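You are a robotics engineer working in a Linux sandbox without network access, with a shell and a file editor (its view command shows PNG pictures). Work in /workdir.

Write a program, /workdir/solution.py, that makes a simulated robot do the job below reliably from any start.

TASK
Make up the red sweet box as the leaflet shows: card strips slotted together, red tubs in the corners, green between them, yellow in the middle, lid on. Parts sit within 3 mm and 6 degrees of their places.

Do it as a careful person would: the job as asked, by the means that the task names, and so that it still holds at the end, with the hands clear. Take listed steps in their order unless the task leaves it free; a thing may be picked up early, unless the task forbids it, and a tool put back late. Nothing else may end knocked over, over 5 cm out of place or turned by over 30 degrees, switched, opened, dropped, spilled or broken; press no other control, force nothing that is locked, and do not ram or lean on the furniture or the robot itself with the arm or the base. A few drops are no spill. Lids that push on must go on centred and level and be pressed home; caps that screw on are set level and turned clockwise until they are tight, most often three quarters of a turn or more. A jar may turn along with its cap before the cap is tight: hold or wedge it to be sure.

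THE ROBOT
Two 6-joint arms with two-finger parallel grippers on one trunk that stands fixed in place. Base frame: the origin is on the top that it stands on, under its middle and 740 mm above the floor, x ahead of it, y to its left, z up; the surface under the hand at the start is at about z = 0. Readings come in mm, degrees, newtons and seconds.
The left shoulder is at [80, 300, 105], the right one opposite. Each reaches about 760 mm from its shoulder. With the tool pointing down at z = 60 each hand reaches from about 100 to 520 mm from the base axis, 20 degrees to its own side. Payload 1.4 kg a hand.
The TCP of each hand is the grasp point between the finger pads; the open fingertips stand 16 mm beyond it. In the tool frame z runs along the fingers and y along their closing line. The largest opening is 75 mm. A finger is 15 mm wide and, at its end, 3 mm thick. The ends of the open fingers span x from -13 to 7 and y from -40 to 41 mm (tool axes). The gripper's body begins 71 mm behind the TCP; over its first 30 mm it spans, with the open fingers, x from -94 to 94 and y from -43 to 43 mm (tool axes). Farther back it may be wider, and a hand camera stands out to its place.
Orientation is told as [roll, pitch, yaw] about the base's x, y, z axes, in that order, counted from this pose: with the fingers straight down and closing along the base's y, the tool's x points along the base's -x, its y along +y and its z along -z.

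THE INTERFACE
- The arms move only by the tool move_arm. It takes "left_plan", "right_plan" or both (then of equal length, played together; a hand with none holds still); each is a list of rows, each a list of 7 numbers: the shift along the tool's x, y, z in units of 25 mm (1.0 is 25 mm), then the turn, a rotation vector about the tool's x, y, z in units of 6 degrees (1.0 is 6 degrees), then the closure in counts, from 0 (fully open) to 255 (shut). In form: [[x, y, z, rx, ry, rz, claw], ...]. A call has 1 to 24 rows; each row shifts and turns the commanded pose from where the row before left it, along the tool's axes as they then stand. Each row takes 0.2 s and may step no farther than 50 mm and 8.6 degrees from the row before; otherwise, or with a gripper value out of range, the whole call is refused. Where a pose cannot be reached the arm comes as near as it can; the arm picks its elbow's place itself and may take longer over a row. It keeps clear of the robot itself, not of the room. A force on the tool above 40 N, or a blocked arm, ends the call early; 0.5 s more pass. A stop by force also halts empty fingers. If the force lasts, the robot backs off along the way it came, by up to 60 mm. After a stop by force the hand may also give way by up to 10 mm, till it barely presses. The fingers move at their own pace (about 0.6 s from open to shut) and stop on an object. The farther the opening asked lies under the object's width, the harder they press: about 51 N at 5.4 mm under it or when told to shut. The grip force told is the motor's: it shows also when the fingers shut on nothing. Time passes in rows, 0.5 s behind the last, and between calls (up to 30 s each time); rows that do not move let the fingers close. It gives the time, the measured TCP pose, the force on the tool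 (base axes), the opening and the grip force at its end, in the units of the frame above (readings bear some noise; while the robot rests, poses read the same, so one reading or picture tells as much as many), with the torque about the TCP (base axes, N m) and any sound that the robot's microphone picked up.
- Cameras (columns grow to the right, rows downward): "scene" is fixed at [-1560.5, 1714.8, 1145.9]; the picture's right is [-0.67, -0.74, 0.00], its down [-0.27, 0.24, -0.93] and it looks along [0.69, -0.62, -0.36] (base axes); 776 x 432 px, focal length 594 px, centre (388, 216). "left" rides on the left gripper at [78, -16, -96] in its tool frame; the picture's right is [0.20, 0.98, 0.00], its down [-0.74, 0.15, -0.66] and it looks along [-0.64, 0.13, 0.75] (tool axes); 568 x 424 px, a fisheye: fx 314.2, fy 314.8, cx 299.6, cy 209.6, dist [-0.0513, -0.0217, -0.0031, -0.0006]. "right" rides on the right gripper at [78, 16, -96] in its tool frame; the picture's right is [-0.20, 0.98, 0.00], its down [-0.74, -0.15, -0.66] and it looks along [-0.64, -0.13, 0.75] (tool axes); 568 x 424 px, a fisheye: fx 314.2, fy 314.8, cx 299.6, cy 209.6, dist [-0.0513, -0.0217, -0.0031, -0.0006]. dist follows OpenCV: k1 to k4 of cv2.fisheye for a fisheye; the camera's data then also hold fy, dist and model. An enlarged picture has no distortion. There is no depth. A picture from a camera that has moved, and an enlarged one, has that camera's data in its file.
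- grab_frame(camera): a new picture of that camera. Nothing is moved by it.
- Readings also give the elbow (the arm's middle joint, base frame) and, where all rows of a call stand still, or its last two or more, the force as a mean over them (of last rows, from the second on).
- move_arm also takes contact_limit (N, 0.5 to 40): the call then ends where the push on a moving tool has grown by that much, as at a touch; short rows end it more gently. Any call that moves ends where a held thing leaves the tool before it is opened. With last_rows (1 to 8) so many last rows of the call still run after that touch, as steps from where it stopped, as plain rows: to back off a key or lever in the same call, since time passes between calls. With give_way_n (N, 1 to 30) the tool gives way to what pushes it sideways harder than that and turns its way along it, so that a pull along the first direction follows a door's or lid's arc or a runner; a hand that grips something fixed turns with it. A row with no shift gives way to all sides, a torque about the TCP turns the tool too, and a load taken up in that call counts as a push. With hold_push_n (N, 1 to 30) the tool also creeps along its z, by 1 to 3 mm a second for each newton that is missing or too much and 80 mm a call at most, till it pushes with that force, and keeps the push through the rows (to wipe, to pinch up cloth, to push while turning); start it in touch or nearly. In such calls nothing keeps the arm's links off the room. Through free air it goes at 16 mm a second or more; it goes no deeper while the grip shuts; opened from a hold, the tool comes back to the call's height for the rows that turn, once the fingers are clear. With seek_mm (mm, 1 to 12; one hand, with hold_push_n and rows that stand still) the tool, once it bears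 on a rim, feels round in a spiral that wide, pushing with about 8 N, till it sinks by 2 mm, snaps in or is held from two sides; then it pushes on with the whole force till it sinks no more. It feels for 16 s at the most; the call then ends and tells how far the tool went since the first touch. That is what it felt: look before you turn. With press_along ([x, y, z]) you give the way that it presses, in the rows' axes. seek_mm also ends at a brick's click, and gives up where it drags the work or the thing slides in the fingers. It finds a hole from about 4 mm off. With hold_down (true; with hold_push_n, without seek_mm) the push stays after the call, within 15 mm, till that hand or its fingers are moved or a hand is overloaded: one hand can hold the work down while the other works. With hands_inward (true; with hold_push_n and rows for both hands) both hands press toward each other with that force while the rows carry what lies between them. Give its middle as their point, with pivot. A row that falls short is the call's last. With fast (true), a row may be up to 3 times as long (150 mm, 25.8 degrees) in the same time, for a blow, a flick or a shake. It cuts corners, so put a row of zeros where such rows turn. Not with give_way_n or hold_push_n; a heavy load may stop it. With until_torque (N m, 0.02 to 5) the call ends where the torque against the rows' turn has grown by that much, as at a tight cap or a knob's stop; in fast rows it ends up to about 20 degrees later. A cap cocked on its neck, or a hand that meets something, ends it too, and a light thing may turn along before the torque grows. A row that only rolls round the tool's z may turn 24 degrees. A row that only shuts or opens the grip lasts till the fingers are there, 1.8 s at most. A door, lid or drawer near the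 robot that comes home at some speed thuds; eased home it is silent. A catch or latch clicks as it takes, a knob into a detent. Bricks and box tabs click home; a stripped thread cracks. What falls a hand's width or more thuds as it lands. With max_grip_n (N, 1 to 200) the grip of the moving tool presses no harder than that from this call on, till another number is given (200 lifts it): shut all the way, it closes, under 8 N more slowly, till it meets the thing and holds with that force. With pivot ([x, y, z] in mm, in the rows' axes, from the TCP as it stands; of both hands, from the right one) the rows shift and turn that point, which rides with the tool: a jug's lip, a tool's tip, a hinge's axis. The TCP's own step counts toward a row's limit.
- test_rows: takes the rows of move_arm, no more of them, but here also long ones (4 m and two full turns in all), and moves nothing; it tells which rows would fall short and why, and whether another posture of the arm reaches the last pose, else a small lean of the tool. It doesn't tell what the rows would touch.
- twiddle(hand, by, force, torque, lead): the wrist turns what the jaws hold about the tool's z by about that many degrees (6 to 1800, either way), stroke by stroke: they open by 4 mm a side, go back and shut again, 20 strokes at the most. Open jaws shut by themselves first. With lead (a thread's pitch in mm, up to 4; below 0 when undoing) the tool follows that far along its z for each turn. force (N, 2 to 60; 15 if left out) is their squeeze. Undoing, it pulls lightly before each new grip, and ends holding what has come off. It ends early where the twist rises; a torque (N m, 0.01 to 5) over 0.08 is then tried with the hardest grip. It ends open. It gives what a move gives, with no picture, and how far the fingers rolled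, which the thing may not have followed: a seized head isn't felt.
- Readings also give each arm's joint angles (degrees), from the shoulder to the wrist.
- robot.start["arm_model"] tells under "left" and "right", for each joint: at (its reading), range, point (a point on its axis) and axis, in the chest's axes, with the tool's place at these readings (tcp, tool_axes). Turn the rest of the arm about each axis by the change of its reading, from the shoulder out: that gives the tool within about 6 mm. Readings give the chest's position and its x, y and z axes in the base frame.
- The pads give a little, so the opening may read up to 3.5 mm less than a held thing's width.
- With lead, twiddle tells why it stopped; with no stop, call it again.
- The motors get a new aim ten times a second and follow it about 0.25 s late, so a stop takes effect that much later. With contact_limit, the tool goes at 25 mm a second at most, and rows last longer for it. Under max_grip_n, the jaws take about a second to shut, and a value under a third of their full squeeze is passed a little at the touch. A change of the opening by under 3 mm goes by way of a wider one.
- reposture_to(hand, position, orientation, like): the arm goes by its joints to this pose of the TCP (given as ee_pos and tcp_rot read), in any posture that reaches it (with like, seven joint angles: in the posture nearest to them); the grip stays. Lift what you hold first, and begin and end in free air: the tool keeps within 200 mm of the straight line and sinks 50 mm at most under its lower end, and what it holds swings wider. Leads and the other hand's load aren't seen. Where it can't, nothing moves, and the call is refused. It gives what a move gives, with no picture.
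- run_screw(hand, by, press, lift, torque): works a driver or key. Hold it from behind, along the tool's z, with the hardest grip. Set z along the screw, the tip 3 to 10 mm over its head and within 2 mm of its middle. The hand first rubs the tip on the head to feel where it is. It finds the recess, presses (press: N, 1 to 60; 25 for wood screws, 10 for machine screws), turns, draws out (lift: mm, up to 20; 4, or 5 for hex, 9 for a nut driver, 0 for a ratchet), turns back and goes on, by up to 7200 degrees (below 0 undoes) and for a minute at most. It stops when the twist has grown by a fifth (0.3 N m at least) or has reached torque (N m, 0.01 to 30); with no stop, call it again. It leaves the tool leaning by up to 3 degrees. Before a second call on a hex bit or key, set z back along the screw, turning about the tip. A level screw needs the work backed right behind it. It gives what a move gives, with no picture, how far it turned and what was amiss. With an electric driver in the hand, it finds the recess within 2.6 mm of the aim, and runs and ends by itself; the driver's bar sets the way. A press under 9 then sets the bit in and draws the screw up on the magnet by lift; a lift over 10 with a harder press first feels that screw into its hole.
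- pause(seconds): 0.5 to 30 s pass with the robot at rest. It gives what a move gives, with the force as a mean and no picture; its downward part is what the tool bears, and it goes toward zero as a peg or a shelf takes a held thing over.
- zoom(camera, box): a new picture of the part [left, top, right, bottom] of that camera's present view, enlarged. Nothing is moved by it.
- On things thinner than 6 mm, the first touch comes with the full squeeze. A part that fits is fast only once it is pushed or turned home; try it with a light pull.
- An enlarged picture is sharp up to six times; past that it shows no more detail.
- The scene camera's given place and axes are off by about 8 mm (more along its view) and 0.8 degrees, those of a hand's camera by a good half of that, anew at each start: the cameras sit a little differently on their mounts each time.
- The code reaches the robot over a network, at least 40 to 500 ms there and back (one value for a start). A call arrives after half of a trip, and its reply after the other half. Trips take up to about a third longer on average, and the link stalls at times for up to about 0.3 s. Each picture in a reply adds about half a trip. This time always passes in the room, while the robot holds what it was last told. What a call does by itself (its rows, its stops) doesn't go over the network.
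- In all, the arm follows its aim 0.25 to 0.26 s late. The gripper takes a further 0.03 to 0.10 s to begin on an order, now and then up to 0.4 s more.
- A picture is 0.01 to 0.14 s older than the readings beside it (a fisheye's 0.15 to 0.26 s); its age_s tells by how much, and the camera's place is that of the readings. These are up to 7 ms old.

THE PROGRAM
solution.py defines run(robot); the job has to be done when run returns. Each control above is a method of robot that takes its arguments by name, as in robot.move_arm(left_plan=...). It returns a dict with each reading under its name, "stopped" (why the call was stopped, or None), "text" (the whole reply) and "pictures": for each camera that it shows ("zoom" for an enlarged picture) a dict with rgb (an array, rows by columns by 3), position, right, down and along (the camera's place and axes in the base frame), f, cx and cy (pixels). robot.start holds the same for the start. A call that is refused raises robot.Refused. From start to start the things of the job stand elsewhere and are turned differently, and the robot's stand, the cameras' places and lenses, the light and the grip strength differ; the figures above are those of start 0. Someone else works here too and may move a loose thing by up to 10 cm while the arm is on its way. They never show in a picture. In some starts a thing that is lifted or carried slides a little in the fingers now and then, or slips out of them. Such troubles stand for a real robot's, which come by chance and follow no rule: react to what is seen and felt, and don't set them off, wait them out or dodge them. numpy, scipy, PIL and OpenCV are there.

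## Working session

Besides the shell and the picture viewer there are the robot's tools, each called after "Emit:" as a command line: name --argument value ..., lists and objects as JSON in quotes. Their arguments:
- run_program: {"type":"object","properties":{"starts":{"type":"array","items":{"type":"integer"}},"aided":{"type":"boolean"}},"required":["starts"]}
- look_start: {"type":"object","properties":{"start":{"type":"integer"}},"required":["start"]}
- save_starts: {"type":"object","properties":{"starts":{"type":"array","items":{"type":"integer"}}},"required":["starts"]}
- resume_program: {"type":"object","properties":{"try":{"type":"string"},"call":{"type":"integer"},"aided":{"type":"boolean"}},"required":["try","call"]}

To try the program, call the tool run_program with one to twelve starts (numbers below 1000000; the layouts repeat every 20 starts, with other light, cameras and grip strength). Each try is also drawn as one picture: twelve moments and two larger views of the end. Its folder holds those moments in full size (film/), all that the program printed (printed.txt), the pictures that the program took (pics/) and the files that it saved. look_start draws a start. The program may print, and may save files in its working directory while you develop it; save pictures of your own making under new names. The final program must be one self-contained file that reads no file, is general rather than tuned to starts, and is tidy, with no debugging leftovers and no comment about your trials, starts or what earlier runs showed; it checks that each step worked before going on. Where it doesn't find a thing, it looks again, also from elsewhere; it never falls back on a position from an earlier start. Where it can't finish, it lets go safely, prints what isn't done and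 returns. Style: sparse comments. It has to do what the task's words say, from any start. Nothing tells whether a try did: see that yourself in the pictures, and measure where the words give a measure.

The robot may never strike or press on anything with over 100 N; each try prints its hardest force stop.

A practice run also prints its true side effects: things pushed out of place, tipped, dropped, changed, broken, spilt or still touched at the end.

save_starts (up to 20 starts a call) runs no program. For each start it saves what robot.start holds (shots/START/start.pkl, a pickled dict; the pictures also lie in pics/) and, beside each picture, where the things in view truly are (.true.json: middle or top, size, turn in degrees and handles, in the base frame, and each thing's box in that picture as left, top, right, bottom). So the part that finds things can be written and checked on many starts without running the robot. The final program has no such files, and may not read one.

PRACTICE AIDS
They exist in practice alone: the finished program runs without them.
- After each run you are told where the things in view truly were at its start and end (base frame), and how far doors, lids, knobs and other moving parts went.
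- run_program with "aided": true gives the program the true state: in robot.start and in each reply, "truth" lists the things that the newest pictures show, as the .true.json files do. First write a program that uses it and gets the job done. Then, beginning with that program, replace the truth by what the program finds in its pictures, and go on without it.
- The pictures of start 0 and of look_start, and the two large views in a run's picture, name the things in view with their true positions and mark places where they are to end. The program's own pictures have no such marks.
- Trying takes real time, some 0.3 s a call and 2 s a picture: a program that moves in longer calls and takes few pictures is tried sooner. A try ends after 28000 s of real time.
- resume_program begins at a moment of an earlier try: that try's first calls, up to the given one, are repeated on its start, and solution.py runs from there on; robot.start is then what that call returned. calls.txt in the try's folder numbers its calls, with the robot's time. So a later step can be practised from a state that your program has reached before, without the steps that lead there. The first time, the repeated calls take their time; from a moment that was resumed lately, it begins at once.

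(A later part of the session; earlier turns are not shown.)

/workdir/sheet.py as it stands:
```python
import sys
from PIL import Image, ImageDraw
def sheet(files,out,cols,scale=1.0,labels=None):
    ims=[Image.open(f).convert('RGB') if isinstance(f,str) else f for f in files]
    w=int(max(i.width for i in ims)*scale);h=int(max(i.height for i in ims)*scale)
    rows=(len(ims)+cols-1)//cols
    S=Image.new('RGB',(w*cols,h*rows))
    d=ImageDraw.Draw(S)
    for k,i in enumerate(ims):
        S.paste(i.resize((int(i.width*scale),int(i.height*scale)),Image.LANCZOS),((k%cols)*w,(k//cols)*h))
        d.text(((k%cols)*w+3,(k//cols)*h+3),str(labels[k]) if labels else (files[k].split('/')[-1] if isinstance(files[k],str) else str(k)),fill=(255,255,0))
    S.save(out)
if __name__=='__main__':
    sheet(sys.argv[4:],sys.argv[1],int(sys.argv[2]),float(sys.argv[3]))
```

```bash
cd /workdir; cat src/80_steps* src/95_debug*
```

```text
# ---------------------------------------------------------------- the steps

CELLS = {(i, j): ("yellow", "green", "red")[abs(i) + abs(j)] for i in (-1, 0, 1) for j in (-1, 0, 1)}
STRIPS = [(slots_up, offset) for slots_up in (True, False) for offset in (PITCH / 2, -PITCH / 2)]
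TUB_YAWS = [flat(0, 0, 45 * k + turn) for k in (1, 3, 5, 7) for turn in (0, -12, 12, 45)]


class Job(Bench):
    def find_fingers(self, arm):
        for _ in range(3):
            arm.grip(75)
            fit = fit_fingers(arm.view(), arm.opening, arm.mount)
            if fit.good(0.75, 100):
                arm.mount = fit.T
                return
            next(self.lookouts(arm, np.random.uniform(-500, 500, 2)))
        raise Trouble(f"the {arm.hand} camera does not show the fingers")

    def calibrate(self, arm):
        """Views of the box from several sides tell the filter how the arm is bent."""
        self.find(arm, self.box)
        for turn, lean in ((-55, 10), (55, -5), (0, 20)):
            self.overlook(arm, self.box.place()[:2, 3], turn, lean)
            self.sight(arm, self.box)

    # ---- strips

    def read_rack(self):
        """Which strips stand slots up: their top edge is broken at the slots."""
        arm, rack = self.right, self.rack
        self.find(arm, rack)
        for turn in (50, -50, 0, 80):
            self.overlook(arm, rack.place()[:2, 3], turn)
            view = arm.view()
            rack.known = False
            if self.sight(arm, rack, view):
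                dips = {seat: slot_dip(view, arm.world() @ rack.place() @ shift(y=seat, z=RACK_TOP))
                        for seat in RACK_SEATS}
                least, second, third, _ = sorted(dips.values())
                if least >= 0 and second < 0.2 and third > 0.33:
                    rack.strips = {seat: dip > 0.3 for seat, dip in dips.items()}
                    rack.rebuild()
                    return
        raise Trouble("the strips in the rack cannot be told apart")

    def insert_strip(self, slots_up, offset):
        rack, box, load = self.rack, self.box, StripLoad(slots_up)
        seat = max((seat for seat, kind in rack.strips.items() if kind == slots_up), key=abs)
        turns = [flat(0, 0, 0), flat(0, 0, 180)]
        sources = [shift(y=seat, z=RACK_TOP) @ turn for turn in turns]
        seats = [flat(0, 0, 0 if slots_up else 90) @ shift(y=offset, z=RIM) @ turn for turn in turns]
        way = self.best_way(self.options(load, [rack.place() @ T for T in sources]),
                            self.options(load, [box.place() @ T for T in seats]))
        if way.score == -np.inf:
            raise Trouble("no arm reaches both rack and box")
        arm, source = way.arm, sources[way.index]
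        self.take(arm, load, load.grasps[way.grasp], rack.place() @ source,
                  lambda view: rack.place() @ source if self.sight(arm, rack, view) else None)
        del rack.strips[seat]
        rack.rebuild()
        rack.disturb(1, 0.5)
        seat = self.put(arm, box, seats)
        box.strips.append((slots_up, seat))
        box.rebuild()
        self.check_strip(arm, slots_up, seat)

    def check_strip(self, arm, slots_up, seat):
        """Seen from the side, the top edge tells whether the strip is home."""
        model = Solid(strip_pieces(slots_up), spacing=2.0)
        top = model.points[:, 2] > -1
        model.points, model.tangents = model.points[top], model.tangents[top]
        way = self.box.place()[:2, 3] - arm.base[:2]
        across = wrap(heading(self.box.place() @ seat) + 90 - np.arctan2(way[1], way[0]) / DEG, 180)
        for view in self.views_of_box(arm, np.clip([across, across - 30, across + 30], -75, 75)):
            T = arm.world() @ self.box.place() @ seat
            fit = Fit(view, [(model, view.hand)], T, spread(0.5, 0.1, 5, 0.1, 3, 0.05), 8)
            self.fit, self.miss["strip"] = fit, gap(T, fit.T)
            if fit.good(0.4, 40):
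                return

    # ---- tubs

    def gather(self, cells):
        """Look around until a loose tub is known for each of these cells."""
        def enough():
            return not Counter(CELLS[cell] for cell in cells) - Counter(tub.colour for tub in self.tubs)

        spot = self.tubs[-1].top if self.tubs else np.array([250, 250])
        for arm in self.arms:
            for _ in () if enough() else self.lookouts(arm, spot):
                self.notice_tubs(arm, arm.view())
                if enough():
                    return
        if not enough():
            raise Trouble("a tub is not to be seen")

    def choose_tub(self, cells):
        """The next move as (tub, cell, way); the cell that the fewest tubs can reach comes first."""
        tops = {cell: self.box.place() @ cell_top(cell) for cell in CELLS if cell not in self.box.tubs}
        sources = {tub: self.options(TubLoad, [shift(*tub.top) @ turn for turn in TUB_YAWS], TubLoad.opening)
                   for tub in self.tubs if tub.colour in {CELLS[cell] for cell in cells}}
        targets = {cell: self.options(TubLoad, [T @ turn for turn in TUB_YAWS], 62) for cell, T in tops.items()}

        def free(cell, tub):
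            return all(other is tub or other.apart(tops[cell][:3, 3]) > 52 for other in self.tubs)

        def moves(cell, via):
            """Ways to bring a tub of the cell's colour to via, best first."""
            found = [(tub, via, self.best_way(source, targets[via])) for tub, source in sources.items()
                     if tub.colour == CELLS[cell] and free(via, tub if via == cell else None)]
            return sorted((move for move in found if move[2].score > -np.inf), key=lambda move: -move[2].score)

        direct = {cell: moves(cell, cell) for cell in cells}
        for cell in sorted(cells, key=lambda cell: [len(direct[cell])] + [move[2].score for move in direct[cell]]):
            if direct[cell]:
                return direct[cell][0]
            # No arm reaches both: pass the tub on through another cell.
            relays = [move for via in tops if via != cell and free(cell, None)
                      and self.best_way(targets[via], targets[cell]).score > -np.inf for move in moves(cell, via)]
            if relays:
                return max(relays, key=lambda move: move[2].score + self.best_way(targets[move[1]], targets[cell]).score)
        raise Trouble("no arm can bring a tub to an empty cell")

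    def move_tub(self, cells):
        self.gather(cells)
        tub, cell, way = self.choose_tub(cells)
        arm, box, load, turn = way.arm, self.box, TubLoad(tub.colour), TUB_YAWS[way.index]
        grasp = load.grasps[way.grasp]

        def locate(view):
            self.tubs = [other for other in self.tubs if other.apart(tub.top) > 25]
            near = [now for now in self.notice_tubs(arm, view) if now.apart(tub.top) < 25]
            if near:
                if near[0].colour != tub.colour:
                    return None
                tub.top = near[0].top
            else:
                # Glare can hide the colour, but hardly the ring.
                fit = ring_fit(view, tub.colour, arm.world() @ shift(*tub.top), spread(5, 5, 3, 1, 1, 0.1), 10)
                if not (fit and fit.good(0.6, 32)):
                    return None
                tub.top = (inv(arm.world()) @ fit.T)[:3, 3]
            place = shift(*tub.top) @ turn
            return place if self.crowding(place @ grasp, load.opening) < np.inf else None

        self.take(arm, load, grasp, shift(*tub.top) @ turn, locate)
        self.tubs = [other for other in self.tubs if other.apart(tub.top) > 25]
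        self.put(arm, box, [cell_top(cell) @ turn for turn in TUB_YAWS])
        box.tubs[cell] = Tub(tub.colour, cell_top(cell)[:3, 3])
        box.rebuild()
        self.check_tubs(arm, [cell], (None, 0, 60, -60), 1.9)

    def views_of_box(self, arm, turns):
        """Pictures that show the box; a turn of None is the present place."""
        for turn in turns:
            if turn is not None:
                self.overlook(arm, self.box.place()[:2, 3], turn)
            view = arm.view()
            if self.sight(arm, self.box, view):
                yield view
            elif turn is not None:
                self.find(arm, self.box)

    def check_tubs(self, arm, cells, turns, within):
        """Measure the tubs in these cells; one that sits wrong counts as loose again."""
        box, unseen = self.box, set(cells)
        for view in self.views_of_box(arm, turns):
            for cell in list(unseen):
                tub, T = box.tubs[cell], arm.world() @ box.place() @ cell_top(cell)
                fit = ring_fit(view, tub.colour, T, spread(4, 4, 2, 2, 2, 0.1), 10)
                if fit and fit.count > 36:
                    unseen.remove(cell)
                    miss = gap(T, fit.T)
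                    self.miss[cell] = miss
                    tub.top, tub.measured = cell_top(cell)[:3, 3] + miss[:3], True
                    if tub.colour != CELLS[cell] or np.hypot(*miss[:2]) > within or abs(miss[2]) > 3:
                        del box.tubs[cell]
                        self.tubs.append(Tub(tub.colour, apply(box.place(), tub.top)))
            if not unseen:
                break
        for cell in unseen:
            del box.tubs[cell]
        box.rebuild()

    def fill(self, colours):
        for _ in range(20):
            cells = [cell for cell, colour in CELLS.items() if colour in colours and cell not in self.box.tubs]
            if not cells:
                return
            self.persist(self.move_tub, cells)
        raise Trouble("the tubs do not stay in their cells")

    # ---- lid

    def find_lid(self):
        spot = self.lid[:2, 3]
        for arm in (self.right, self.left):
            for _ in self.lookouts(arm, spot, spot_first=arm is self.right):
                if self.notice_lid(arm, arm.view()) is not None:
                    return
        raise Trouble("the lid is not to be seen")

    def close_box(self):
        box, load = self.box, LidLoad()
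        self.find_lid()
        turns = [flat(0, 0, 90 * k) for k in range(4)]
        seats = [shift(z=SHOULDER) @ turn for turn in turns]
        way = self.best_way(self.options(load, [self.lid @ T for T in turns]),
                            self.options(load, [box.place() @ T for T in seats]))
        if way.score == -np.inf:
            raise Trouble("no arm reaches both lid and box")
        arm, turn = way.arm, turns[way.index]
        self.take(arm, load, load.grasps[way.grasp], self.lid @ turn,
                  lambda view: None if self.notice_lid(arm, view) is None else self.lid @ turn)
        box.cover, self.lid = None, box.place() @ seats[0]
        self.put(arm, box, seats)
        box.cover = seats[0]
        for view in self.views_of_box(arm, (None, 0, 60, -60)):
            if self.notice_lid(arm, view) is not None:
                miss = gap(box.place() @ seats[0], self.lid)
                self.miss["lid"] = miss
                if np.linalg.norm(miss[:3]) < 2.5 and np.linalg.norm(miss[3:]) < 1.5:
                    return
        raise Trouble("the lid is not home")

    # ---- the whole

    def persist(self, step, *arguments):
        for attempts_left in range(4, -1, -1):
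            try:
                return step(*arguments)
            except Trouble:
                self.free_hands()
                if not attempts_left:
                    raise

    def free_hands(self):
        for arm in self.arms:
            if arm.load:
                try:
                    self.put_back(arm)
                except Slipped:
                    pass

    def prepare(self):
        for arm in self.arms:
            self.persist(self.find_fingers, arm)
        for arm in self.arms:
            self.persist(self.calibrate, arm)
        self.persist(self.read_rack)

    def review_tubs(self):
        self.right.grip(75)
        self.check_tubs(self.right, self.box.tubs, (0, 70, -70, 35, -35), 2.3)

    def work(self):
        self.prepare()
        for slots_up, offset in STRIPS[len(self.box.strips):]:
            self.persist(self.insert_strip, slots_up, offset)
        for _ in range(4):
            self.fill(("green", "yellow"))
            self.fill(("green", "yellow", "red"))
            self.persist(self.review_tubs)
            if len(self.box.tubs) == len(CELLS):
                break
        else:
            raise Trouble("the tubs do not stay in their cells")
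        self.persist(self.close_box)
        self.use(None)


def run(robot):
    Job(robot).work()


# ================= development only
import pickle, traceback, functools
from PIL import Image
np.set_printoptions(precision=1, suppress=True, linewidth=200)
D = dict(n=0, calls=0, t=0, log=[], view=None, truth=None)
def say(*a):
    with open('trace.txt', 'a') as f: print(f"[{D['calls']:3d} p{D['n']:<3d}]", *a, file=f)
    if a[0] in ('TROUBLE', 'STOP', 'SOUND', 'END'): print(f"[{D['calls']:3d} p{D['n']:<3d}]", *a)
def overlay(view, fits, tag):
    im = np.clip(view.rgb, 0, 255).astype(np.uint8).copy()
    for f in fits:
        if f is None or not hasattr(f, 'points'): continue
        for u, h in zip(view.project(apply(f.T, f.points)), f.hit):
            cv2.circle(im, tuple(int(round(x)) for x in u), 1, (0, 255, 255) if h else (255, 0, 255), -1)
    Image.fromarray(im).save(f"ov{view.n:03d}_{tag}.jpg", quality=88)
def wrapm(cls, name):
    def deco(f):
        old = getattr(cls, name)
        setattr(cls, name, lambda self, *a, **k: f(old, self, *a, **k))
    return deco
class Spy:
    def __init__(s, r): s.r = r; s.start = r.start; s.Refused = r.Refused
    def __getattr__(s, name):
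        def call(**k):
            rep = getattr(s.r, name)(**k); D['calls'] += 1; D['last'] = rep
            if rep.get('truth'): D['truth'] = rep['truth']
            if name == 'move_arm' and (rep['stopped'] or any('reach' in x for x in rep)):
                say('STOP', rep['stopped'], [(x, rep[x]) for x in rep if 'reach' in x])
            for x in rep:
                if 'sound' in x or 'hear' in x: say('SOUND', x, rep[x])
            if rep.get('pictures'): D['pic'] = list(rep['pictures'].values())[0]
            return rep
        return call
@wrapm(Arm, 'view')
def _(old, self, *a, **k):
    v = old(self, *a, **k); D['n'] += 1; v.n = D['n']; D['view'] = v
    D['log'].append(dict(n=v.n, call=D['calls'], hand=self.hand, pic=D['pic'], mount=self.mount, where=self.where(), q=self.q, opening=self.opening, gains=v.gains,
        load=self.load and (self.load.name, self.load.T.copy()), truth=D['truth'], places={t.name: t.place() for t in (D['job'].box, D['job'].rack)}, lid=D['job'].lid,
        strips=list(D['job'].box.strips), tubs={c: (t.colour, t.top.copy()) for c, t in D['job'].box.tubs.items()}, rack=dict(D['job'].rack.strips)))
    return v
@wrapm(Job, 'sight')
def _(old, self, arm, thing, view=None):
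    view = view or arm.view(); before = inv(arm.where()) @ thing.place()
    ok = old(self, arm, thing, view)
    if ok:
        f = self.fit; overlay(view, [f], thing.name)
        say('sight', arm.hand[0], thing.name, f'{f.share:.2f}/{f.count} surprise {self.estimate.surprise:.0f}', self.estimate.x[thing.part], 'change', gap(before, inv(arm.where()) @ thing.place()))
    else: say('sight', arm.hand[0], thing.name, 'NOT FOUND')
    return ok
@wrapm(Load, 'refit')
def _(old, self, arm, view):
    T = self.T; old(self, arm, view); f = self.fit; g = gap(T, self.T)
    overlay(view, [f], 'load'); say('load', self.name, f'{f.share:.2f}/{f.count}', g, 'NOT SEEN' if T is self.T else 'SLID' if np.abs(g).max() > 2.5 else '')
@wrapm(StripLoad, 'gripped')
def _(old, self, arm):
    T = self.T.copy(); old(self, arm); f = self.fit; overlay(D['view'], [f], 'load'); say('gripped', f'{f.share:.2f}/{f.count}', gap(T, self.T), self.T[:3, 3])
@wrapm(Arm, 'settle')
def _(old, self, T, points=FINGERTIPS, *a, **k):
    c = D['calls']; b = self.off(T, points); ok = old(self, T, points, *a, **k)
    say(f"settle {b:.1f} -> {self.off(T, points):.1f} in {D['calls'] - c}")
    return ok
@wrapm(Arm, 'line')
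def _(old, self, T, step=8.0, free=True):
    ok = old(self, T, step, free)
    if step == 3:
        w = self.where(); say('push', 'z %.1f' % T[2, 3], 'miss', w[:3, 3] - T[:3, 3], gap(T, w)[3:], 'F', np.array(D['last'][self.hand + '_wrist_force']), 'lag', self.chain.inverse(self.aim) - self.q)
    return ok
@wrapm(Arm, 'grip')
def _(old, self, opening, *a, **k):
    w = self.where(); old(self, opening, *a, **k); say('grip', opening, '->', self.opening, D['last'][self.hand + '_grip_force'], 'moved', gap(w, self.where()))
@wrapm(Job, 'take')
def _(old, self, arm, load, grasp, place, *a, **k):
    say('TAKE', load.name, arm.hand, 'at', place[:3, 3], 'tool', tool_angles(place @ grasp)); return old(self, arm, load, grasp, place, *a, **k)
@wrapm(Job, 'check_tubs')
def _(old, self, arm, cells, *a):
    cells = list(cells); self.miss = {}; old(self, arm, cells, *a)
    for c in cells: say('CHECK', c, self.miss.get(c), c in self.box.tubs)
@wrapm(Job, 'check_strip')
def _(old, self, *a):
    self.miss = {}; r = old(self, *a); f = self.fit; overlay(D['view'], [f], 'strip'); say('CHECK strip', f'{f.share:.2f}/{f.count}', self.miss.get('strip')); return r
@wrapm(Job, 'notice_lid')
def _(old, self, arm, view):
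    T = self.lid; r = old(self, arm, view); f = self.fit
    if r is None: say('lid NOT FOUND')
    else: overlay(view, [f], 'lid'); say('lid', f'{f.share:.2f}/{f.count}', r[:3, 3], 'change', gap(T, r))
    return r
@wrapm(Job, 'close_box')
def _(old, self):
    self.miss = {}; old(self); say('CHECK lid', self.miss['lid'])
import sys, types, os
def register():
    m = types.ModuleType(__name__); m.__dict__.update(globals()); sys.modules[__name__] = m
class Pk(pickle.Pickler):
    def persistent_id(s, o):
        if isinstance(o, Spy): return 'robot'
        if isinstance(o, (Fit, Solid, Line)) or (isinstance(o, types.FunctionType) and '<' in o.__qualname__): return 'none'
class Up(pickle.Unpickler):
    def persistent_load(s, k): return D['robot'] if k == 'robot' else None
@wrapm(Job, 'notice_tubs')
def _(old, self, arm, view):
    seen = old(self, arm, view); say('tubs', ' '.join(f'{t.colour[0]}{t.top.round().astype(int)}'.replace(' ', ',').replace(',,', ',') for t in seen), 'known', len(self.tubs)); return seen
@wrapm(Job, 'persist')
def _(old, self, step, *a):
    with open(f"state{D['calls']:03d}.pkl", 'wb') as f: Pk(f).dump((self, D['n'], D['calls']))
    def logged(*a):
        try: return step(*a)
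        except Trouble as t: say('TROUBLE', t); raise
    return old(self, logged, *a)
@wrapm(Job, 'release')
def _(old, self, arm):
    say('RELEASE', arm.load.name, 'tool', tool_angles(arm.where()), 'load in box', gap(self.box.place(), arm.where() @ arm.load.T)[:5]); old(self, arm)
@wrapm(Job, '__init__')
def _(old, self, robot):
    D['job'] = self; old(self, robot)
_run = run
def run(robot):
    register(); D['robot'] = Spy(robot)
    try:
        if robot.start['t'] > 1:
            j, D['n'], D['calls'] = Up(open(open('/workdir/resume.txt').read().strip(), 'rb')).load()
            D['job'] = j; j.box.rebuild(); j.rack.rebuild(); Job.prepare = lambda s: None
            j.work()
        else: _run(D['robot'])
    except Exception: say(traceback.format_exc()); say('END', traceback.format_exc().splitlines()[-1])
    j = D['job']
    for a in (j.left, j.right): say(a.hand, 'offsets', j.estimate.x[a.offsets], 'footing', j.estimate.x[a.footing], 'tip', j.estimate.x[a.tip])
    with open('log.pkl', 'wb') as f: pickle.dump(D['log'], f)
```

```bash
cd /workdir; cat dev.py sm.sh pv.py edit.py; cat t26.py; ls runs runs/016*
```

```text
import glob,pickle,time
from PIL import Image
from sheet import sheet
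for _f in sorted(glob.glob('/workdir/src/[1-8]0_*.py')): exec(compile(open(_f).read(),_f,'exec'))
np.set_printoptions(precision=2,suppress=True,linewidth=170)
def campose(p):
    u,_,v=np.linalg.svd(np.array([p['right'],p['down'],p['along']]).T); return pose(u@v,p['position'])
def rpose(r,h):
    a=r[h+'_tcp_rot']; return tool(r[h+'_ee_pos'],a[2],-a[1],a[0])
def show(view,fits,scale=1.0,raw=None):
    im=cv2.resize(np.clip(view.rgb,0,255).astype(np.uint8),None,fx=scale,fy=scale,interpolation=cv2.INTER_CUBIC)
    for f in fits:
        if f is None or not hasattr(f,'points'): continue
        for u,h in zip(view.project(apply(f.T,f.points)),f.hit):
            cv2.circle(im,tuple(int(round(x)) for x in (u+.5)*scale-.5),1,(0,255,255) if h else (255,0,255),-1)
    return Image.fromarray(im)
_logs={}
def entry(run,n):
    if run not in _logs: _logs.clear(); _logs[run]={e['n']:e for e in pickle.load(open(f'/workdir/runs/{run}/log.pkl','rb'))}
    e=_logs[run][n]; v=View(e['pic'],e['gains'])
    v.hand=v.clear_of([apply(e['mount'],h) for h in gripper_hulls(e['opening'])])
    return e,v,e['mount']@inv(e['where'])
def boxof(e):
    box=Box(Filter()); box.strips=e['strips']
    for c,(k,top) in e['tubs'].items(): box.tubs[c]=Tub(k,top); box.tubs[c].measured=bool(np.any(top!=cell_top(c)[:3,3]))
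    box.rebuild(); return box
#!/bin/bash
# short digest of runs
for r in "$@"; do echo "== $r"; grep -h "CHECK\|TROUBLE\|STOP\|NOT\|SLID\|SOUND\|END" $r/trace.txt | awk '(!/CHECK \(/ || /False/) && !/CHECK strip/ && !/say\(/' | cut -c1-150 | head -${N:-14}
python3 - $r <<'P'
import sys,re,numpy as np
t=open(sys.argv[1]+'/trace.txt').read()
m=[np.hypot(*map(float,x.split()[:2])) for x in re.findall(r'CHECK \(.*?\) \[(.*?)\]',t)]
s=[list(map(float,x.split())) for x in re.findall(r'CHECK strip \S+ \[(.*?)\]',t)]
print('tub misses',np.round(m,1).tolist(),'strip z',[x[2] for x in s],'takes',' '.join(a[0]+b for a,b in re.findall(r'TAKE .*?(left|right) at.*?tool \[\s*\S+\s+-?(\d+)',t)))
P
done
# python3 pv.py cols scale run:n ...   -> tmp/a.jpg
import sys,pickle,numpy as np,cv2
from PIL import Image
cols,sc=int(sys.argv[1]),float(sys.argv[2]); ims=[]; cache={}
for a in sys.argv[3:]:
    if ':' in a: r,n=a.split(':')
    else: n=a
    if r not in cache: cache={r:{e['n']:e for e in pickle.load(open(f'runs/{r}/log.pkl','rb'))}}
    im=np.array(cache[r][int(n)]['pic']['rgb'])[:424,:568].astype(np.uint8).copy()
    im=cv2.resize(im,None,fx=sc,fy=sc,interpolation=cv2.INTER_AREA if sc<1 else cv2.INTER_CUBIC)
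    cv2.putText(im,r[4:]+':'+n,(3,14),0,.45,(255,255,0),1); ims.append(im)
while len(ims)%cols: ims.append(ims[0]*0)
Image.fromarray(np.vstack([np.hstack(ims[i:i+cols]) for i in range(0,len(ims),cols)])).save('tmp/a.jpg',quality=90)
def sub(f,*pairs):
    s=open(f).read()
    for a,b in zip(pairs[::2],pairs[1::2]):
        assert a in s,a
        s=s.replace(a,b)
    open(f,'w').write(s)
# planning over made-up layouts
from dev import *
import sys
class R: pass
rng=np.random.default_rng(int(sys.argv[1]))
for s in range(12):
    r=R(); r.start=pickle.load(open(f'shots/{s}/start.pkl','rb')); j=Job(r)
    b=np.array([rng.uniform(215,400),rng.uniform(-160,5),rng.uniform(-5,5)])
    if s==3: b=np.array([395,-85,3])
    j.estimate.x[j.box.part]=b
    c=b[:2]+[rng.uniform(-30,40),rng.uniform(255,280)]
    for (i,k),colour in {(-1,1):'green',(-1,0):'red',(-1,-1):'red',(0,1):'yellow',(0,0):'green',(0,-1):'red',(1,1):'green',(1,0):'green',(1,-1):'red'}.items():
        j.tubs.append(Tub(colour,np.array([c[0]+84*i,c[1]+84*k,62.])))
    out=[]; t0=time.time()
    try:
        for colours in (("green","yellow"),("red",)):
            while True:
                cells=[c for c,k in CELLS.items() if k in colours and c not in j.box.tubs]
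                if not cells: break
                tub,cell,way=j.choose_tub(cells); j.tubs.remove(tub); j.busy=[way.arm]
                lean=tool_angles(TubLoad.grasps[way.grasp])[1]
                if CELLS[cell]==tub.colour: j.box.tubs[cell]=Tub(tub.colour,cell_top(cell)[:3,3])
                else: j.tubs.append(Tub(tub.colour,(j.box.place()@cell_top(cell))[:3,3]))
                out.append(f"{way.arm.hand[0]}{lean:.0f}:{way.score:.0f}{'' if cell in j.box.tubs else '*'}")
                if len(out)>14: raise Trouble('loop')
    except Trouble as t: out.append(str(t))
    print(s,b[:2].round(),' '.join(out),f'{time.time()-t0:.0f}s')
runs:
001_start0
003_start6
004_start6
005_start19
005_start4
006_start4
006_start6
007_start4
008_start4
009_start6
010_start6
011_start6
012_start0
012_start1
012_start2
014_start19
014_start3
015_start7
016_start10
016_start7
016_start8
016_start9

runs/016_start10:
calls.txt
film
film.png
log.pkl
ov003_box.jpg
ov004_box.jpg
ov005_box.jpg
ov006_box.jpg
ov007_box.jpg
ov008_box.jpg
ov009_box.jpg
ov010_box.jpg
ov011_rack.jpg
ov012_rack.jpg
ov013_rack.jpg
ov014_rack.jpg
ov015_rack.jpg
ov016_load.jpg
ov017_box.jpg
ov018_load.jpg
ov019_box.jpg
ov020_load.jpg
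ov021_box.jpg
ov021_strip.jpg
ov022_rack.jpg
ov023_rack.jpg
ov024_load.jpg
ov025_box.jpg
ov026_load.jpg
ov027_box.jpg
ov028_load.jpg
ov029_box.jpg
ov029_strip.jpg
ov030_rack.jpg
ov031_rack.jpg
ov032_rack.jpg
ov033_rack.jpg
ov034_load.jpg
ov035_box.jpg
ov036_load.jpg
ov037_box.jpg
ov038_load.jpg
ov039_box.jpg
ov039_strip.jpg
ov040_rack.jpg
ov041_rack.jpg
ov042_load.jpg
ov043_box.jpg
ov044_load.jpg
ov045_box.jpg
ov046_load.jpg
ov047_box.jpg
ov047_strip.jpg
ov053_box.jpg
ov053_load.jpg
ov054_box.jpg
ov054_load.jpg
ov055_box.jpg
ov055_load.jpg
ov056_box.jpg
ov056_load.jpg
ov057_box.jpg
ov060_box.jpg
ov060_load.jpg
ov061_box.jpg
ov061_load.jpg
ov062_box.jpg
ov062_load.jpg
ov063_box.jpg
ov063_load.jpg
ov064_box.jpg
ov067_box.jpg
ov067_load.jpg
ov068_box.jpg
ov068_load.jpg
ov069_box.jpg
ov069_load.jpg
ov070_box.jpg
ov070_load.jpg
ov071_box.jpg
ov071_load.jpg
ov072_box.jpg
ov076_box.jpg
ov076_load.jpg
ov077_box.jpg
ov077_load.jpg
ov078_box.jpg
ov081_box.jpg
ov081_load.jpg
ov082_box.jpg
ov082_load.jpg
ov083_box.jpg
ov083_load.jpg
ov084_box.jpg
ov087_box.jpg
ov087_load.jpg
ov088_box.jpg
ov088_load.jpg
ov089_box.jpg
ov089_load.jpg
ov090_box.jpg
ov094_box.jpg
ov094_load.jpg
ov095_box.jpg
ov095_load.jpg
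ov096_box.jpg
ov099_box.jpg
ov099_load.jpg
ov100_box.jpg
ov100_load.jpg
ov101_box.jpg
ov101_load.jpg
ov102_box.jpg
ov105_box.jpg
ov105_load.jpg
ov106_box.jpg
ov106_load.jpg
ov107_box.jpg
ov107_load.jpg
ov108_box.jpg
ov109_box.jpg
ov110_box.jpg
ov111_lid.jpg
ov112_lid.jpg
ov113_lid.jpg
ov114_lid.jpg
ov115_box.jpg
ov115_load.jpg
ov116_box.jpg
ov116_load.jpg
ov117_box.jpg
ov117_lid.jpg
pics
printed.txt
solution.py
state000.pkl
state002.pkl
state004.pkl
state018.pkl
state033.pkl
state039.pkl
state075.pkl
state109.pkl
state150.pkl
state180.pkl
state226.pkl
state270.pkl
state317.pkl
state350.pkl
state387.pkl
state419.pkl
state444.pkl
state482.pkl
state513.pkl
state520.pkl
trace.txt

runs/016_start7:
calls.txt
film
film.png
log.pkl
ov003_box.jpg
ov004_box.jpg
ov005_box.jpg
ov006_box.jpg
ov007_box.jpg
ov008_box.jpg
ov009_box.jpg
ov010_box.jpg
ov014_rack.jpg
ov015_rack.jpg
ov016_rack.jpg
ov017_rack.jpg
ov018_load.jpg
ov019_box.jpg
ov020_load.jpg
ov021_box.jpg
ov022_load.jpg
ov023_box.jpg
ov024_load.jpg
ov025_box.jpg
ov026_load.jpg
ov027_box.jpg
ov028_load.jpg
ov029_box.jpg
ov030_box.jpg
ov031_load.jpg
ov032_box.jpg
ov033_load.jpg
ov034_box.jpg
ov035_load.jpg
ov036_box.jpg
ov037_load.jpg
ov038_box.jpg
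ov038_strip.jpg
ov039_rack.jpg
ov040_rack.jpg
ov041_load.jpg
ov042_box.jpg
ov043_load.jpg
ov044_box.jpg
ov045_load.jpg
ov046_box.jpg
ov047_load.jpg
ov048_box.jpg
ov049_load.jpg
ov050_box.jpg
ov051_box.jpg
ov052_load.jpg
ov053_box.jpg
ov054_load.jpg
ov055_box.jpg
ov055_strip.jpg
ov056_rack.jpg
ov057_rack.jpg
ov058_load.jpg
ov059_box.jpg
ov060_load.jpg
ov061_box.jpg
ov062_load.jpg
ov063_box.jpg
ov064_box.jpg
ov065_load.jpg
ov066_box.jpg
ov067_load.jpg
ov068_box.jpg
ov069_load.jpg
ov070_box.jpg
ov071_load.jpg
ov072_box.jpg
ov073_load.jpg
ov074_box.jpg
ov075_box.jpg
ov076_load.jpg
ov077_box.jpg
ov078_box.jpg
ov079_load.jpg
ov080_box.jpg
ov081_load.jpg
ov082_box.jpg
ov083_box.jpg
ov084_load.jpg
ov085_box.jpg
ov085_strip.jpg
ov086_rack.jpg
ov087_rack.jpg
ov088_load.jpg
ov089_box.jpg
ov090_load.jpg
ov091_box.jpg
ov092_load.jpg
ov093_box.jpg
ov093_strip.jpg
ov099_box.jpg
ov099_load.jpg
ov100_box.jpg
ov100_load.jpg
ov101_box.jpg
ov101_load.jpg
ov102_box.jpg
ov105_box.jpg
ov105_load.jpg
ov106_box.jpg
ov106_load.jpg
ov107_box.jpg
ov111_box.jpg
ov111_load.jpg
ov112_box.jpg
ov112_load.jpg
ov113_box.jpg
ov113_load.jpg
ov114_box.jpg
ov118_box.jpg
ov118_load.jpg
ov119_box.jpg
ov119_load.jpg
ov120_box.jpg
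ov120_load.jpg
ov121_box.jpg
ov124_box.jpg
ov124_load.jpg
ov125_box.jpg
ov125_load.jpg
ov126_box.jpg
pics
printed.txt
solution.py
state000.pkl
state002.pkl
state004.pkl
state019.pkl
state033.pkl
state050.pkl
state139.pkl
state207.pkl
state324.pkl
state357.pkl
state399.pkl
state421.pkl
state449.pkl
state477.pkl
state502.pkl
trace.txt

runs/016_start8:
calls.txt
film
film.png
log.pkl
ov003_box.jpg
ov004_box.jpg
ov005_box.jpg
ov006_box.jpg
ov007_box.jpg
ov008_box.jpg
ov009_box.jpg
ov010_box.jpg
ov011_rack.jpg
ov012_rack.jpg
ov013_rack.jpg
ov014_rack.jpg
ov015_load.jpg
ov016_box.jpg
ov017_load.jpg
ov018_box.jpg
ov018_strip.jpg
ov019_rack.jpg
ov020_rack.jpg
ov021_rack.jpg
ov022_load.jpg
ov023_box.jpg
ov024_load.jpg
ov025_box.jpg
ov026_load.jpg
ov027_box.jpg
ov027_strip.jpg
ov028_rack.jpg
ov029_rack.jpg
ov030_load.jpg
ov031_box.jpg
ov032_load.jpg
ov033_box.jpg
ov033_strip.jpg
ov034_rack.jpg
ov035_rack.jpg
ov036_load.jpg
ov037_box.jpg
ov038_load.jpg
ov039_box.jpg
ov040_load.jpg
ov041_box.jpg
ov042_load.jpg
ov043_box.jpg
ov044_load.jpg
ov045_box.jpg
ov045_strip.jpg
ov050_box.jpg
ov050_load.jpg
ov051_box.jpg
ov051_load.jpg
ov052_box.jpg
ov052_load.jpg
ov053_box.jpg
ov057_box.jpg
ov057_load.jpg
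ov058_box.jpg
ov058_load.jpg
ov059_box.jpg
ov059_load.jpg
ov060_box.jpg
ov060_load.jpg
ov061_box.jpg
ov064_box.jpg
ov064_load.jpg
ov065_box.jpg
ov065_load.jpg
ov066_box.jpg
ov066_load.jpg
ov067_box.jpg
ov067_load.jpg
ov068_box.jpg
ov068_load.jpg
ov069_box.jpg
ov069_load.jpg
ov070_box.jpg
ov071_box.jpg
ov071_load.jpg
ov072_box.jpg
ov072_load.jpg
ov073_box.jpg
ov073_load.jpg
ov074_box.jpg
ov074_load.jpg
ov075_box.jpg
ov079_box.jpg
ov079_load.jpg
ov080_box.jpg
ov080_load.jpg
ov081_box.jpg
ov081_load.jpg
ov082_box.jpg
ov085_box.jpg
ov085_load.jpg
ov086_box.jpg
ov086_load.jpg
ov087_box.jpg
ov087_load.jpg
ov088_box.jpg
ov088_load.jpg
ov089_box.jpg
ov089_load.jpg
ov090_box.jpg
ov090_load.jpg
ov091_box.jpg
ov096_box.jpg
ov096_load.jpg
ov097_box.jpg
ov097_load.jpg
ov098_box.jpg
ov098_load.jpg
ov099_box.jpg
ov103_box.jpg
ov103_load.jpg
ov104_box.jpg
ov104_load.jpg
ov105_box.jpg
ov108_box.jpg
ov108_load.jpg
ov109_box.jpg
ov109_load.jpg
ov110_box.jpg
ov110_load.jpg
ov111_box.jpg
ov115_box.jpg
ov115_load.jpg
ov116_box.jpg
ov116_load.jpg
ov117_box.jpg
ov120_box.jpg
ov120_load.jpg
ov121_box.jpg
ov121_load.jpg
ov122_box.jpg
ov122_load.jpg
ov123_box.jpg
ov123_load.jpg
ov124_box.jpg
ov125_box.jpg
ov126_box.jpg
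ov127_lid.jpg
ov128_lid.jpg
ov129_lid.jpg
ov130_lid.jpg
ov131_lid.jpg
ov132_box.jpg
ov132_load.jpg
ov133_box.jpg
ov134_box.jpg
ov134_load.jpg
ov136_box.jpg
ov137_load.jpg
ov138_box.jpg
ov139_load.jpg
ov140_box.jpg
ov141_box.jpg
ov141_load.jpg
ov142_load.jpg
ov143_box.jpg
ov150_lid.jpg
ov151_lid.jpg
ov152_lid.jpg
ov153_lid.jpg
ov154_load.jpg
ov155_box.jpg
ov156_load.jpg
ov157_box.jpg
ov158_load.jpg
ov159_box.jpg
ov160_load.jpg
ov161_box.jpg
ov162_box.jpg
ov162_load.jpg
ov163_load.jpg
ov164_box.jpg
ov171_lid.jpg
ov172_lid.jpg
ov173_lid.jpg
ov174_lid.jpg
ov175_lid.jpg
ov176_load.jpg
ov177_box.jpg
ov178_load.jpg
ov179_box.jpg
ov180_box.jpg
ov180_load.jpg
ov181_load.jpg
ov182_box.jpg
ov183_load.jpg
ov184_box.jpg
ov185_box.jpg
ov185_load.jpg
ov186_load.jpg
ov187_box.jpg
ov194_lid.jpg
ov195_lid.jpg
ov196_lid.jpg
ov197_lid.jpg
ov198_lid.jpg
ov199_box.jpg
ov199_load.jpg
ov200_load.jpg
ov201_box.jpg
ov202_load.jpg
ov203_box.jpg
ov204_box.jpg
ov204_load.jpg
ov205_load.jpg
ov206_box.jpg
ov207_load.jpg
ov208_box.jpg
ov209_box.jpg
ov209_load.jpg
ov210_load.jpg
ov211_box.jpg
ov218_lid.jpg
ov219_lid.jpg
ov220_lid.jpg
ov221_lid.jpg
ov222_box.jpg
ov222_load.jpg
ov223_load.jpg
ov224_box.jpg
ov225_load.jpg
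ov226_box.jpg
ov227_box.jpg
ov227_load.jpg
ov228_load.jpg
ov229_box.jpg
ov230_load.jpg
ov231_box.jpg
ov232_box.jpg
ov232_load.jpg
ov233_box.jpg
ov233_load.jpg
ov234_load.jpg
ov235_box.jpg
pics
printed.txt
solution.py
state000.pkl
state002.pkl
state004.pkl
state018.pkl
state032.pkl
state038.pkl
state069.pkl
state102.pkl
state134.pkl
state186.pkl
state227.pkl
state272.pkl
state360.pkl
state397.pkl
state446.pkl
state496.pkl
state531.pkl
state561.pkl
state598.pkl
state636.pkl
state646.pkl
trace.txt

runs/016_start9:
calls.txt
film
film.png
log.pkl
ov003_box.jpg
ov004_box.jpg
ov005_box.jpg
ov006_box.jpg
ov007_box.jpg
ov008_box.jpg
ov009_box.jpg
ov010_box.jpg
ov011_rack.jpg
ov012_rack.jpg
ov013_rack.jpg
ov014_rack.jpg
ov015_load.jpg
ov016_box.jpg
ov017_load.jpg
ov018_box.jpg
ov019_load.jpg
ov020_box.jpg
ov020_strip.jpg
ov021_rack.jpg
ov022_rack.jpg
ov023_load.jpg
ov024_box.jpg
ov025_load.jpg
ov026_box.jpg
ov027_load.jpg
ov028_box.jpg
ov028_strip.jpg
ov029_rack.jpg
ov030_rack.jpg
ov031_load.jpg
ov032_box.jpg
ov033_load.jpg
ov034_box.jpg
ov035_load.jpg
ov036_box.jpg
ov037_load.jpg
ov038_box.jpg
ov038_strip.jpg
ov039_rack.jpg
ov040_rack.jpg
ov041_load.jpg
ov042_box.jpg
ov043_load.jpg
ov044_box.jpg
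ov045_load.jpg
ov046_box.jpg
ov046_strip.jpg
ov052_box.jpg
ov052_load.jpg
ov053_box.jpg
ov054_box.jpg
ov054_load.jpg
ov055_box.jpg
ov055_load.jpg
ov056_box.jpg
ov060_box.jpg
ov060_load.jpg
ov061_box.jpg
ov061_load.jpg
ov062_box.jpg
ov062_load.jpg
ov063_box.jpg
ov063_load.jpg
ov064_box.jpg
ov064_load.jpg
ov065_box.jpg
ov065_load.jpg
ov066_box.jpg
ov070_box.jpg
ov070_load.jpg
ov071_box.jpg
ov071_load.jpg
ov072_box.jpg
ov076_box.jpg
ov076_load.jpg
ov077_box.jpg
ov077_load.jpg
ov078_box.jpg
ov078_load.jpg
ov079_box.jpg
ov079_load.jpg
ov080_box.jpg
ov080_load.jpg
ov081_box.jpg
ov081_load.jpg
ov082_box.jpg
ov085_box.jpg
ov085_load.jpg
ov086_box.jpg
ov086_load.jpg
ov087_box.jpg
ov087_load.jpg
ov088_box.jpg
ov088_load.jpg
ov089_box.jpg
ov089_load.jpg
ov090_box.jpg
ov094_box.jpg
ov094_load.jpg
ov095_box.jpg
ov095_load.jpg
ov096_box.jpg
ov096_load.jpg
ov097_box.jpg
ov097_load.jpg
ov098_box.jpg
ov098_load.jpg
ov099_box.jpg
pics
printed.txt
solution.py
state000.pkl
state002.pkl
state004.pkl
state018.pkl
state033.pkl
state039.pkl
state073.pkl
state105.pkl
state149.pkl
state188.pkl
state232.pkl
state298.pkl
state328.pkl
state387.pkl
state432.pkl
state481.pkl
trace.txt
```

```bash
cd /workdir; cat runs/016_start8/printed.txt | tail -40; python3 -c "
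import json,glob
for f in sorted(glob.glob('shots/*/pics/*scene*.true.json'))[:10]:
    d=json.load(open(f))
    print(f)
    for t in (d if isinstance(d,list) else d.get('things',d)):
        if 'tub' not in t['name'] and 'strip' not in t['name']: print('  ',{k:v for k,v in t.items() if k!='box'})
"
```

```text
[720 p143] TROUBLE the lid does not go into its place
[812 p164] TROUBLE the lid does not go into its place
[919 p187] TROUBLE the lid does not go into its place
[1030 p211] TROUBLE the lid does not go into its place
[1139 p235] TROUBLE the lid does not go into its place
[1155 p235] END <run_path>.Trouble: the lid does not go into its place
shots/13/pics/000_scene.true.json
   {'name': 'red sweet box', 'centre': [253.0, -154.0, 20.0], 'size': [208.0, 208.0, 40.0], 'yaw': -88.0, 'tilt': 0, 'foot_top_z': [0.0, 40.0]}
   {'name': 'sweet box lid', 'centre': [296.0, -585.0, 36.0], 'size': [208.0, 208.0, 72.0], 'yaw': -95.0, 'tilt': 0, 'foot_top_z': [0.0, 72.0]}
shots/14/pics/000_scene.true.json
   {'name': 'red sweet box', 'centre': [220.0, -140.0, 20.0], 'size': [208.0, 208.0, 40.0], 'yaw': -89.0, 'tilt': 0, 'foot_top_z': [0.0, 40.0]}
   {'name': 'sweet box lid', 'centre': [340.0, -604.0, 36.0], 'size': [208.0, 208.0, 72.0], 'yaw': -60.0, 'tilt': 0, 'foot_top_z': [0.0, 72.0]}
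   {'name': 'sweet set leaflet', 'centre': [519.0, -146.0, 133.0], 'size': [420.0, 193.0, 265.0], 'yaw': -91.0, 'tilt': 0, 'foot_top_z': [0.0, 265.0]}
shots/19/pics/000_scene.true.json
   {'name': 'red sweet box', 'centre': [218.0, -55.0, 20.0], 'size': [208.0, 208.0, 40.0], 'yaw': -93.0, 'tilt': 0, 'foot_top_z': [0.0, 40.0]}
   {'name': 'sweet box lid', 'centre': [316.0, -495.0, 36.0], 'size': [208.0, 208.0, 72.0], 'yaw': -112.0, 'tilt': 0, 'foot_top_z': [0.0, 72.0]}
shots/3/pics/000_scene.true.json
   {'name': 'red sweet box', 'centre': [395.0, -85.0, 20.0], 'size': [208.0, 208.0, 40.0], 'yaw': -87.0, 'tilt': 0, 'foot_top_z': [0.0, 40.0]}
   {'name': 'sweet box lid', 'centre': [438.0, -533.0, 36.0], 'size': [208.0, 208.0, 72.0], 'yaw': -73.0, 'tilt': 0, 'foot_top_z': [0.0, 72.0]}
shots/4/pics/000_scene.true.json
   {'name': 'red sweet box', 'centre': [347.0, 2.0, 20.0], 'size': [208.0, 208.0, 40.0], 'yaw': -94.0, 'tilt': 0, 'foot_top_z': [0.0, 40.0]}
   {'name': 'sweet box lid', 'centre': [378.0, -410.0, 36.0], 'size': [208.0, 208.0, 72.0], 'yaw': -108.0, 'tilt': 0, 'foot_top_z': [0.0, 72.0]}
shots/5/pics/000_scene.true.json
   {'name': 'red sweet box', 'centre': [262.0, -104.0, 20.0], 'size': [208.0, 208.0, 40.0], 'yaw': -90.0, 'tilt': 0, 'foot_top_z': [0.0, 40.0]}
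   {'name': 'sweet box lid', 'centre': [280.0, -510.0, 36.0], 'size': [208.0, 208.0, 72.0], 'yaw': -90.0, 'tilt': 0, 'foot_top_z': [0.0, 72.0]}
shots/6/pics/000_scene.true.json
   {'name': 'red sweet box', 'centre': [297.0, -51.0, 20.0], 'size': [208.0, 208.0, 40.0], 'yaw': -87.0, 'tilt': 0, 'foot_top_z': [0.0, 40.0]}
   {'name': 'sweet box lid', 'centre': [425.0, -523.0, 36.0], 'size': [208.0, 208.0, 72.0], 'yaw': -96.0, 'tilt': 0, 'foot_top_z': [0.0, 72.0]}
```

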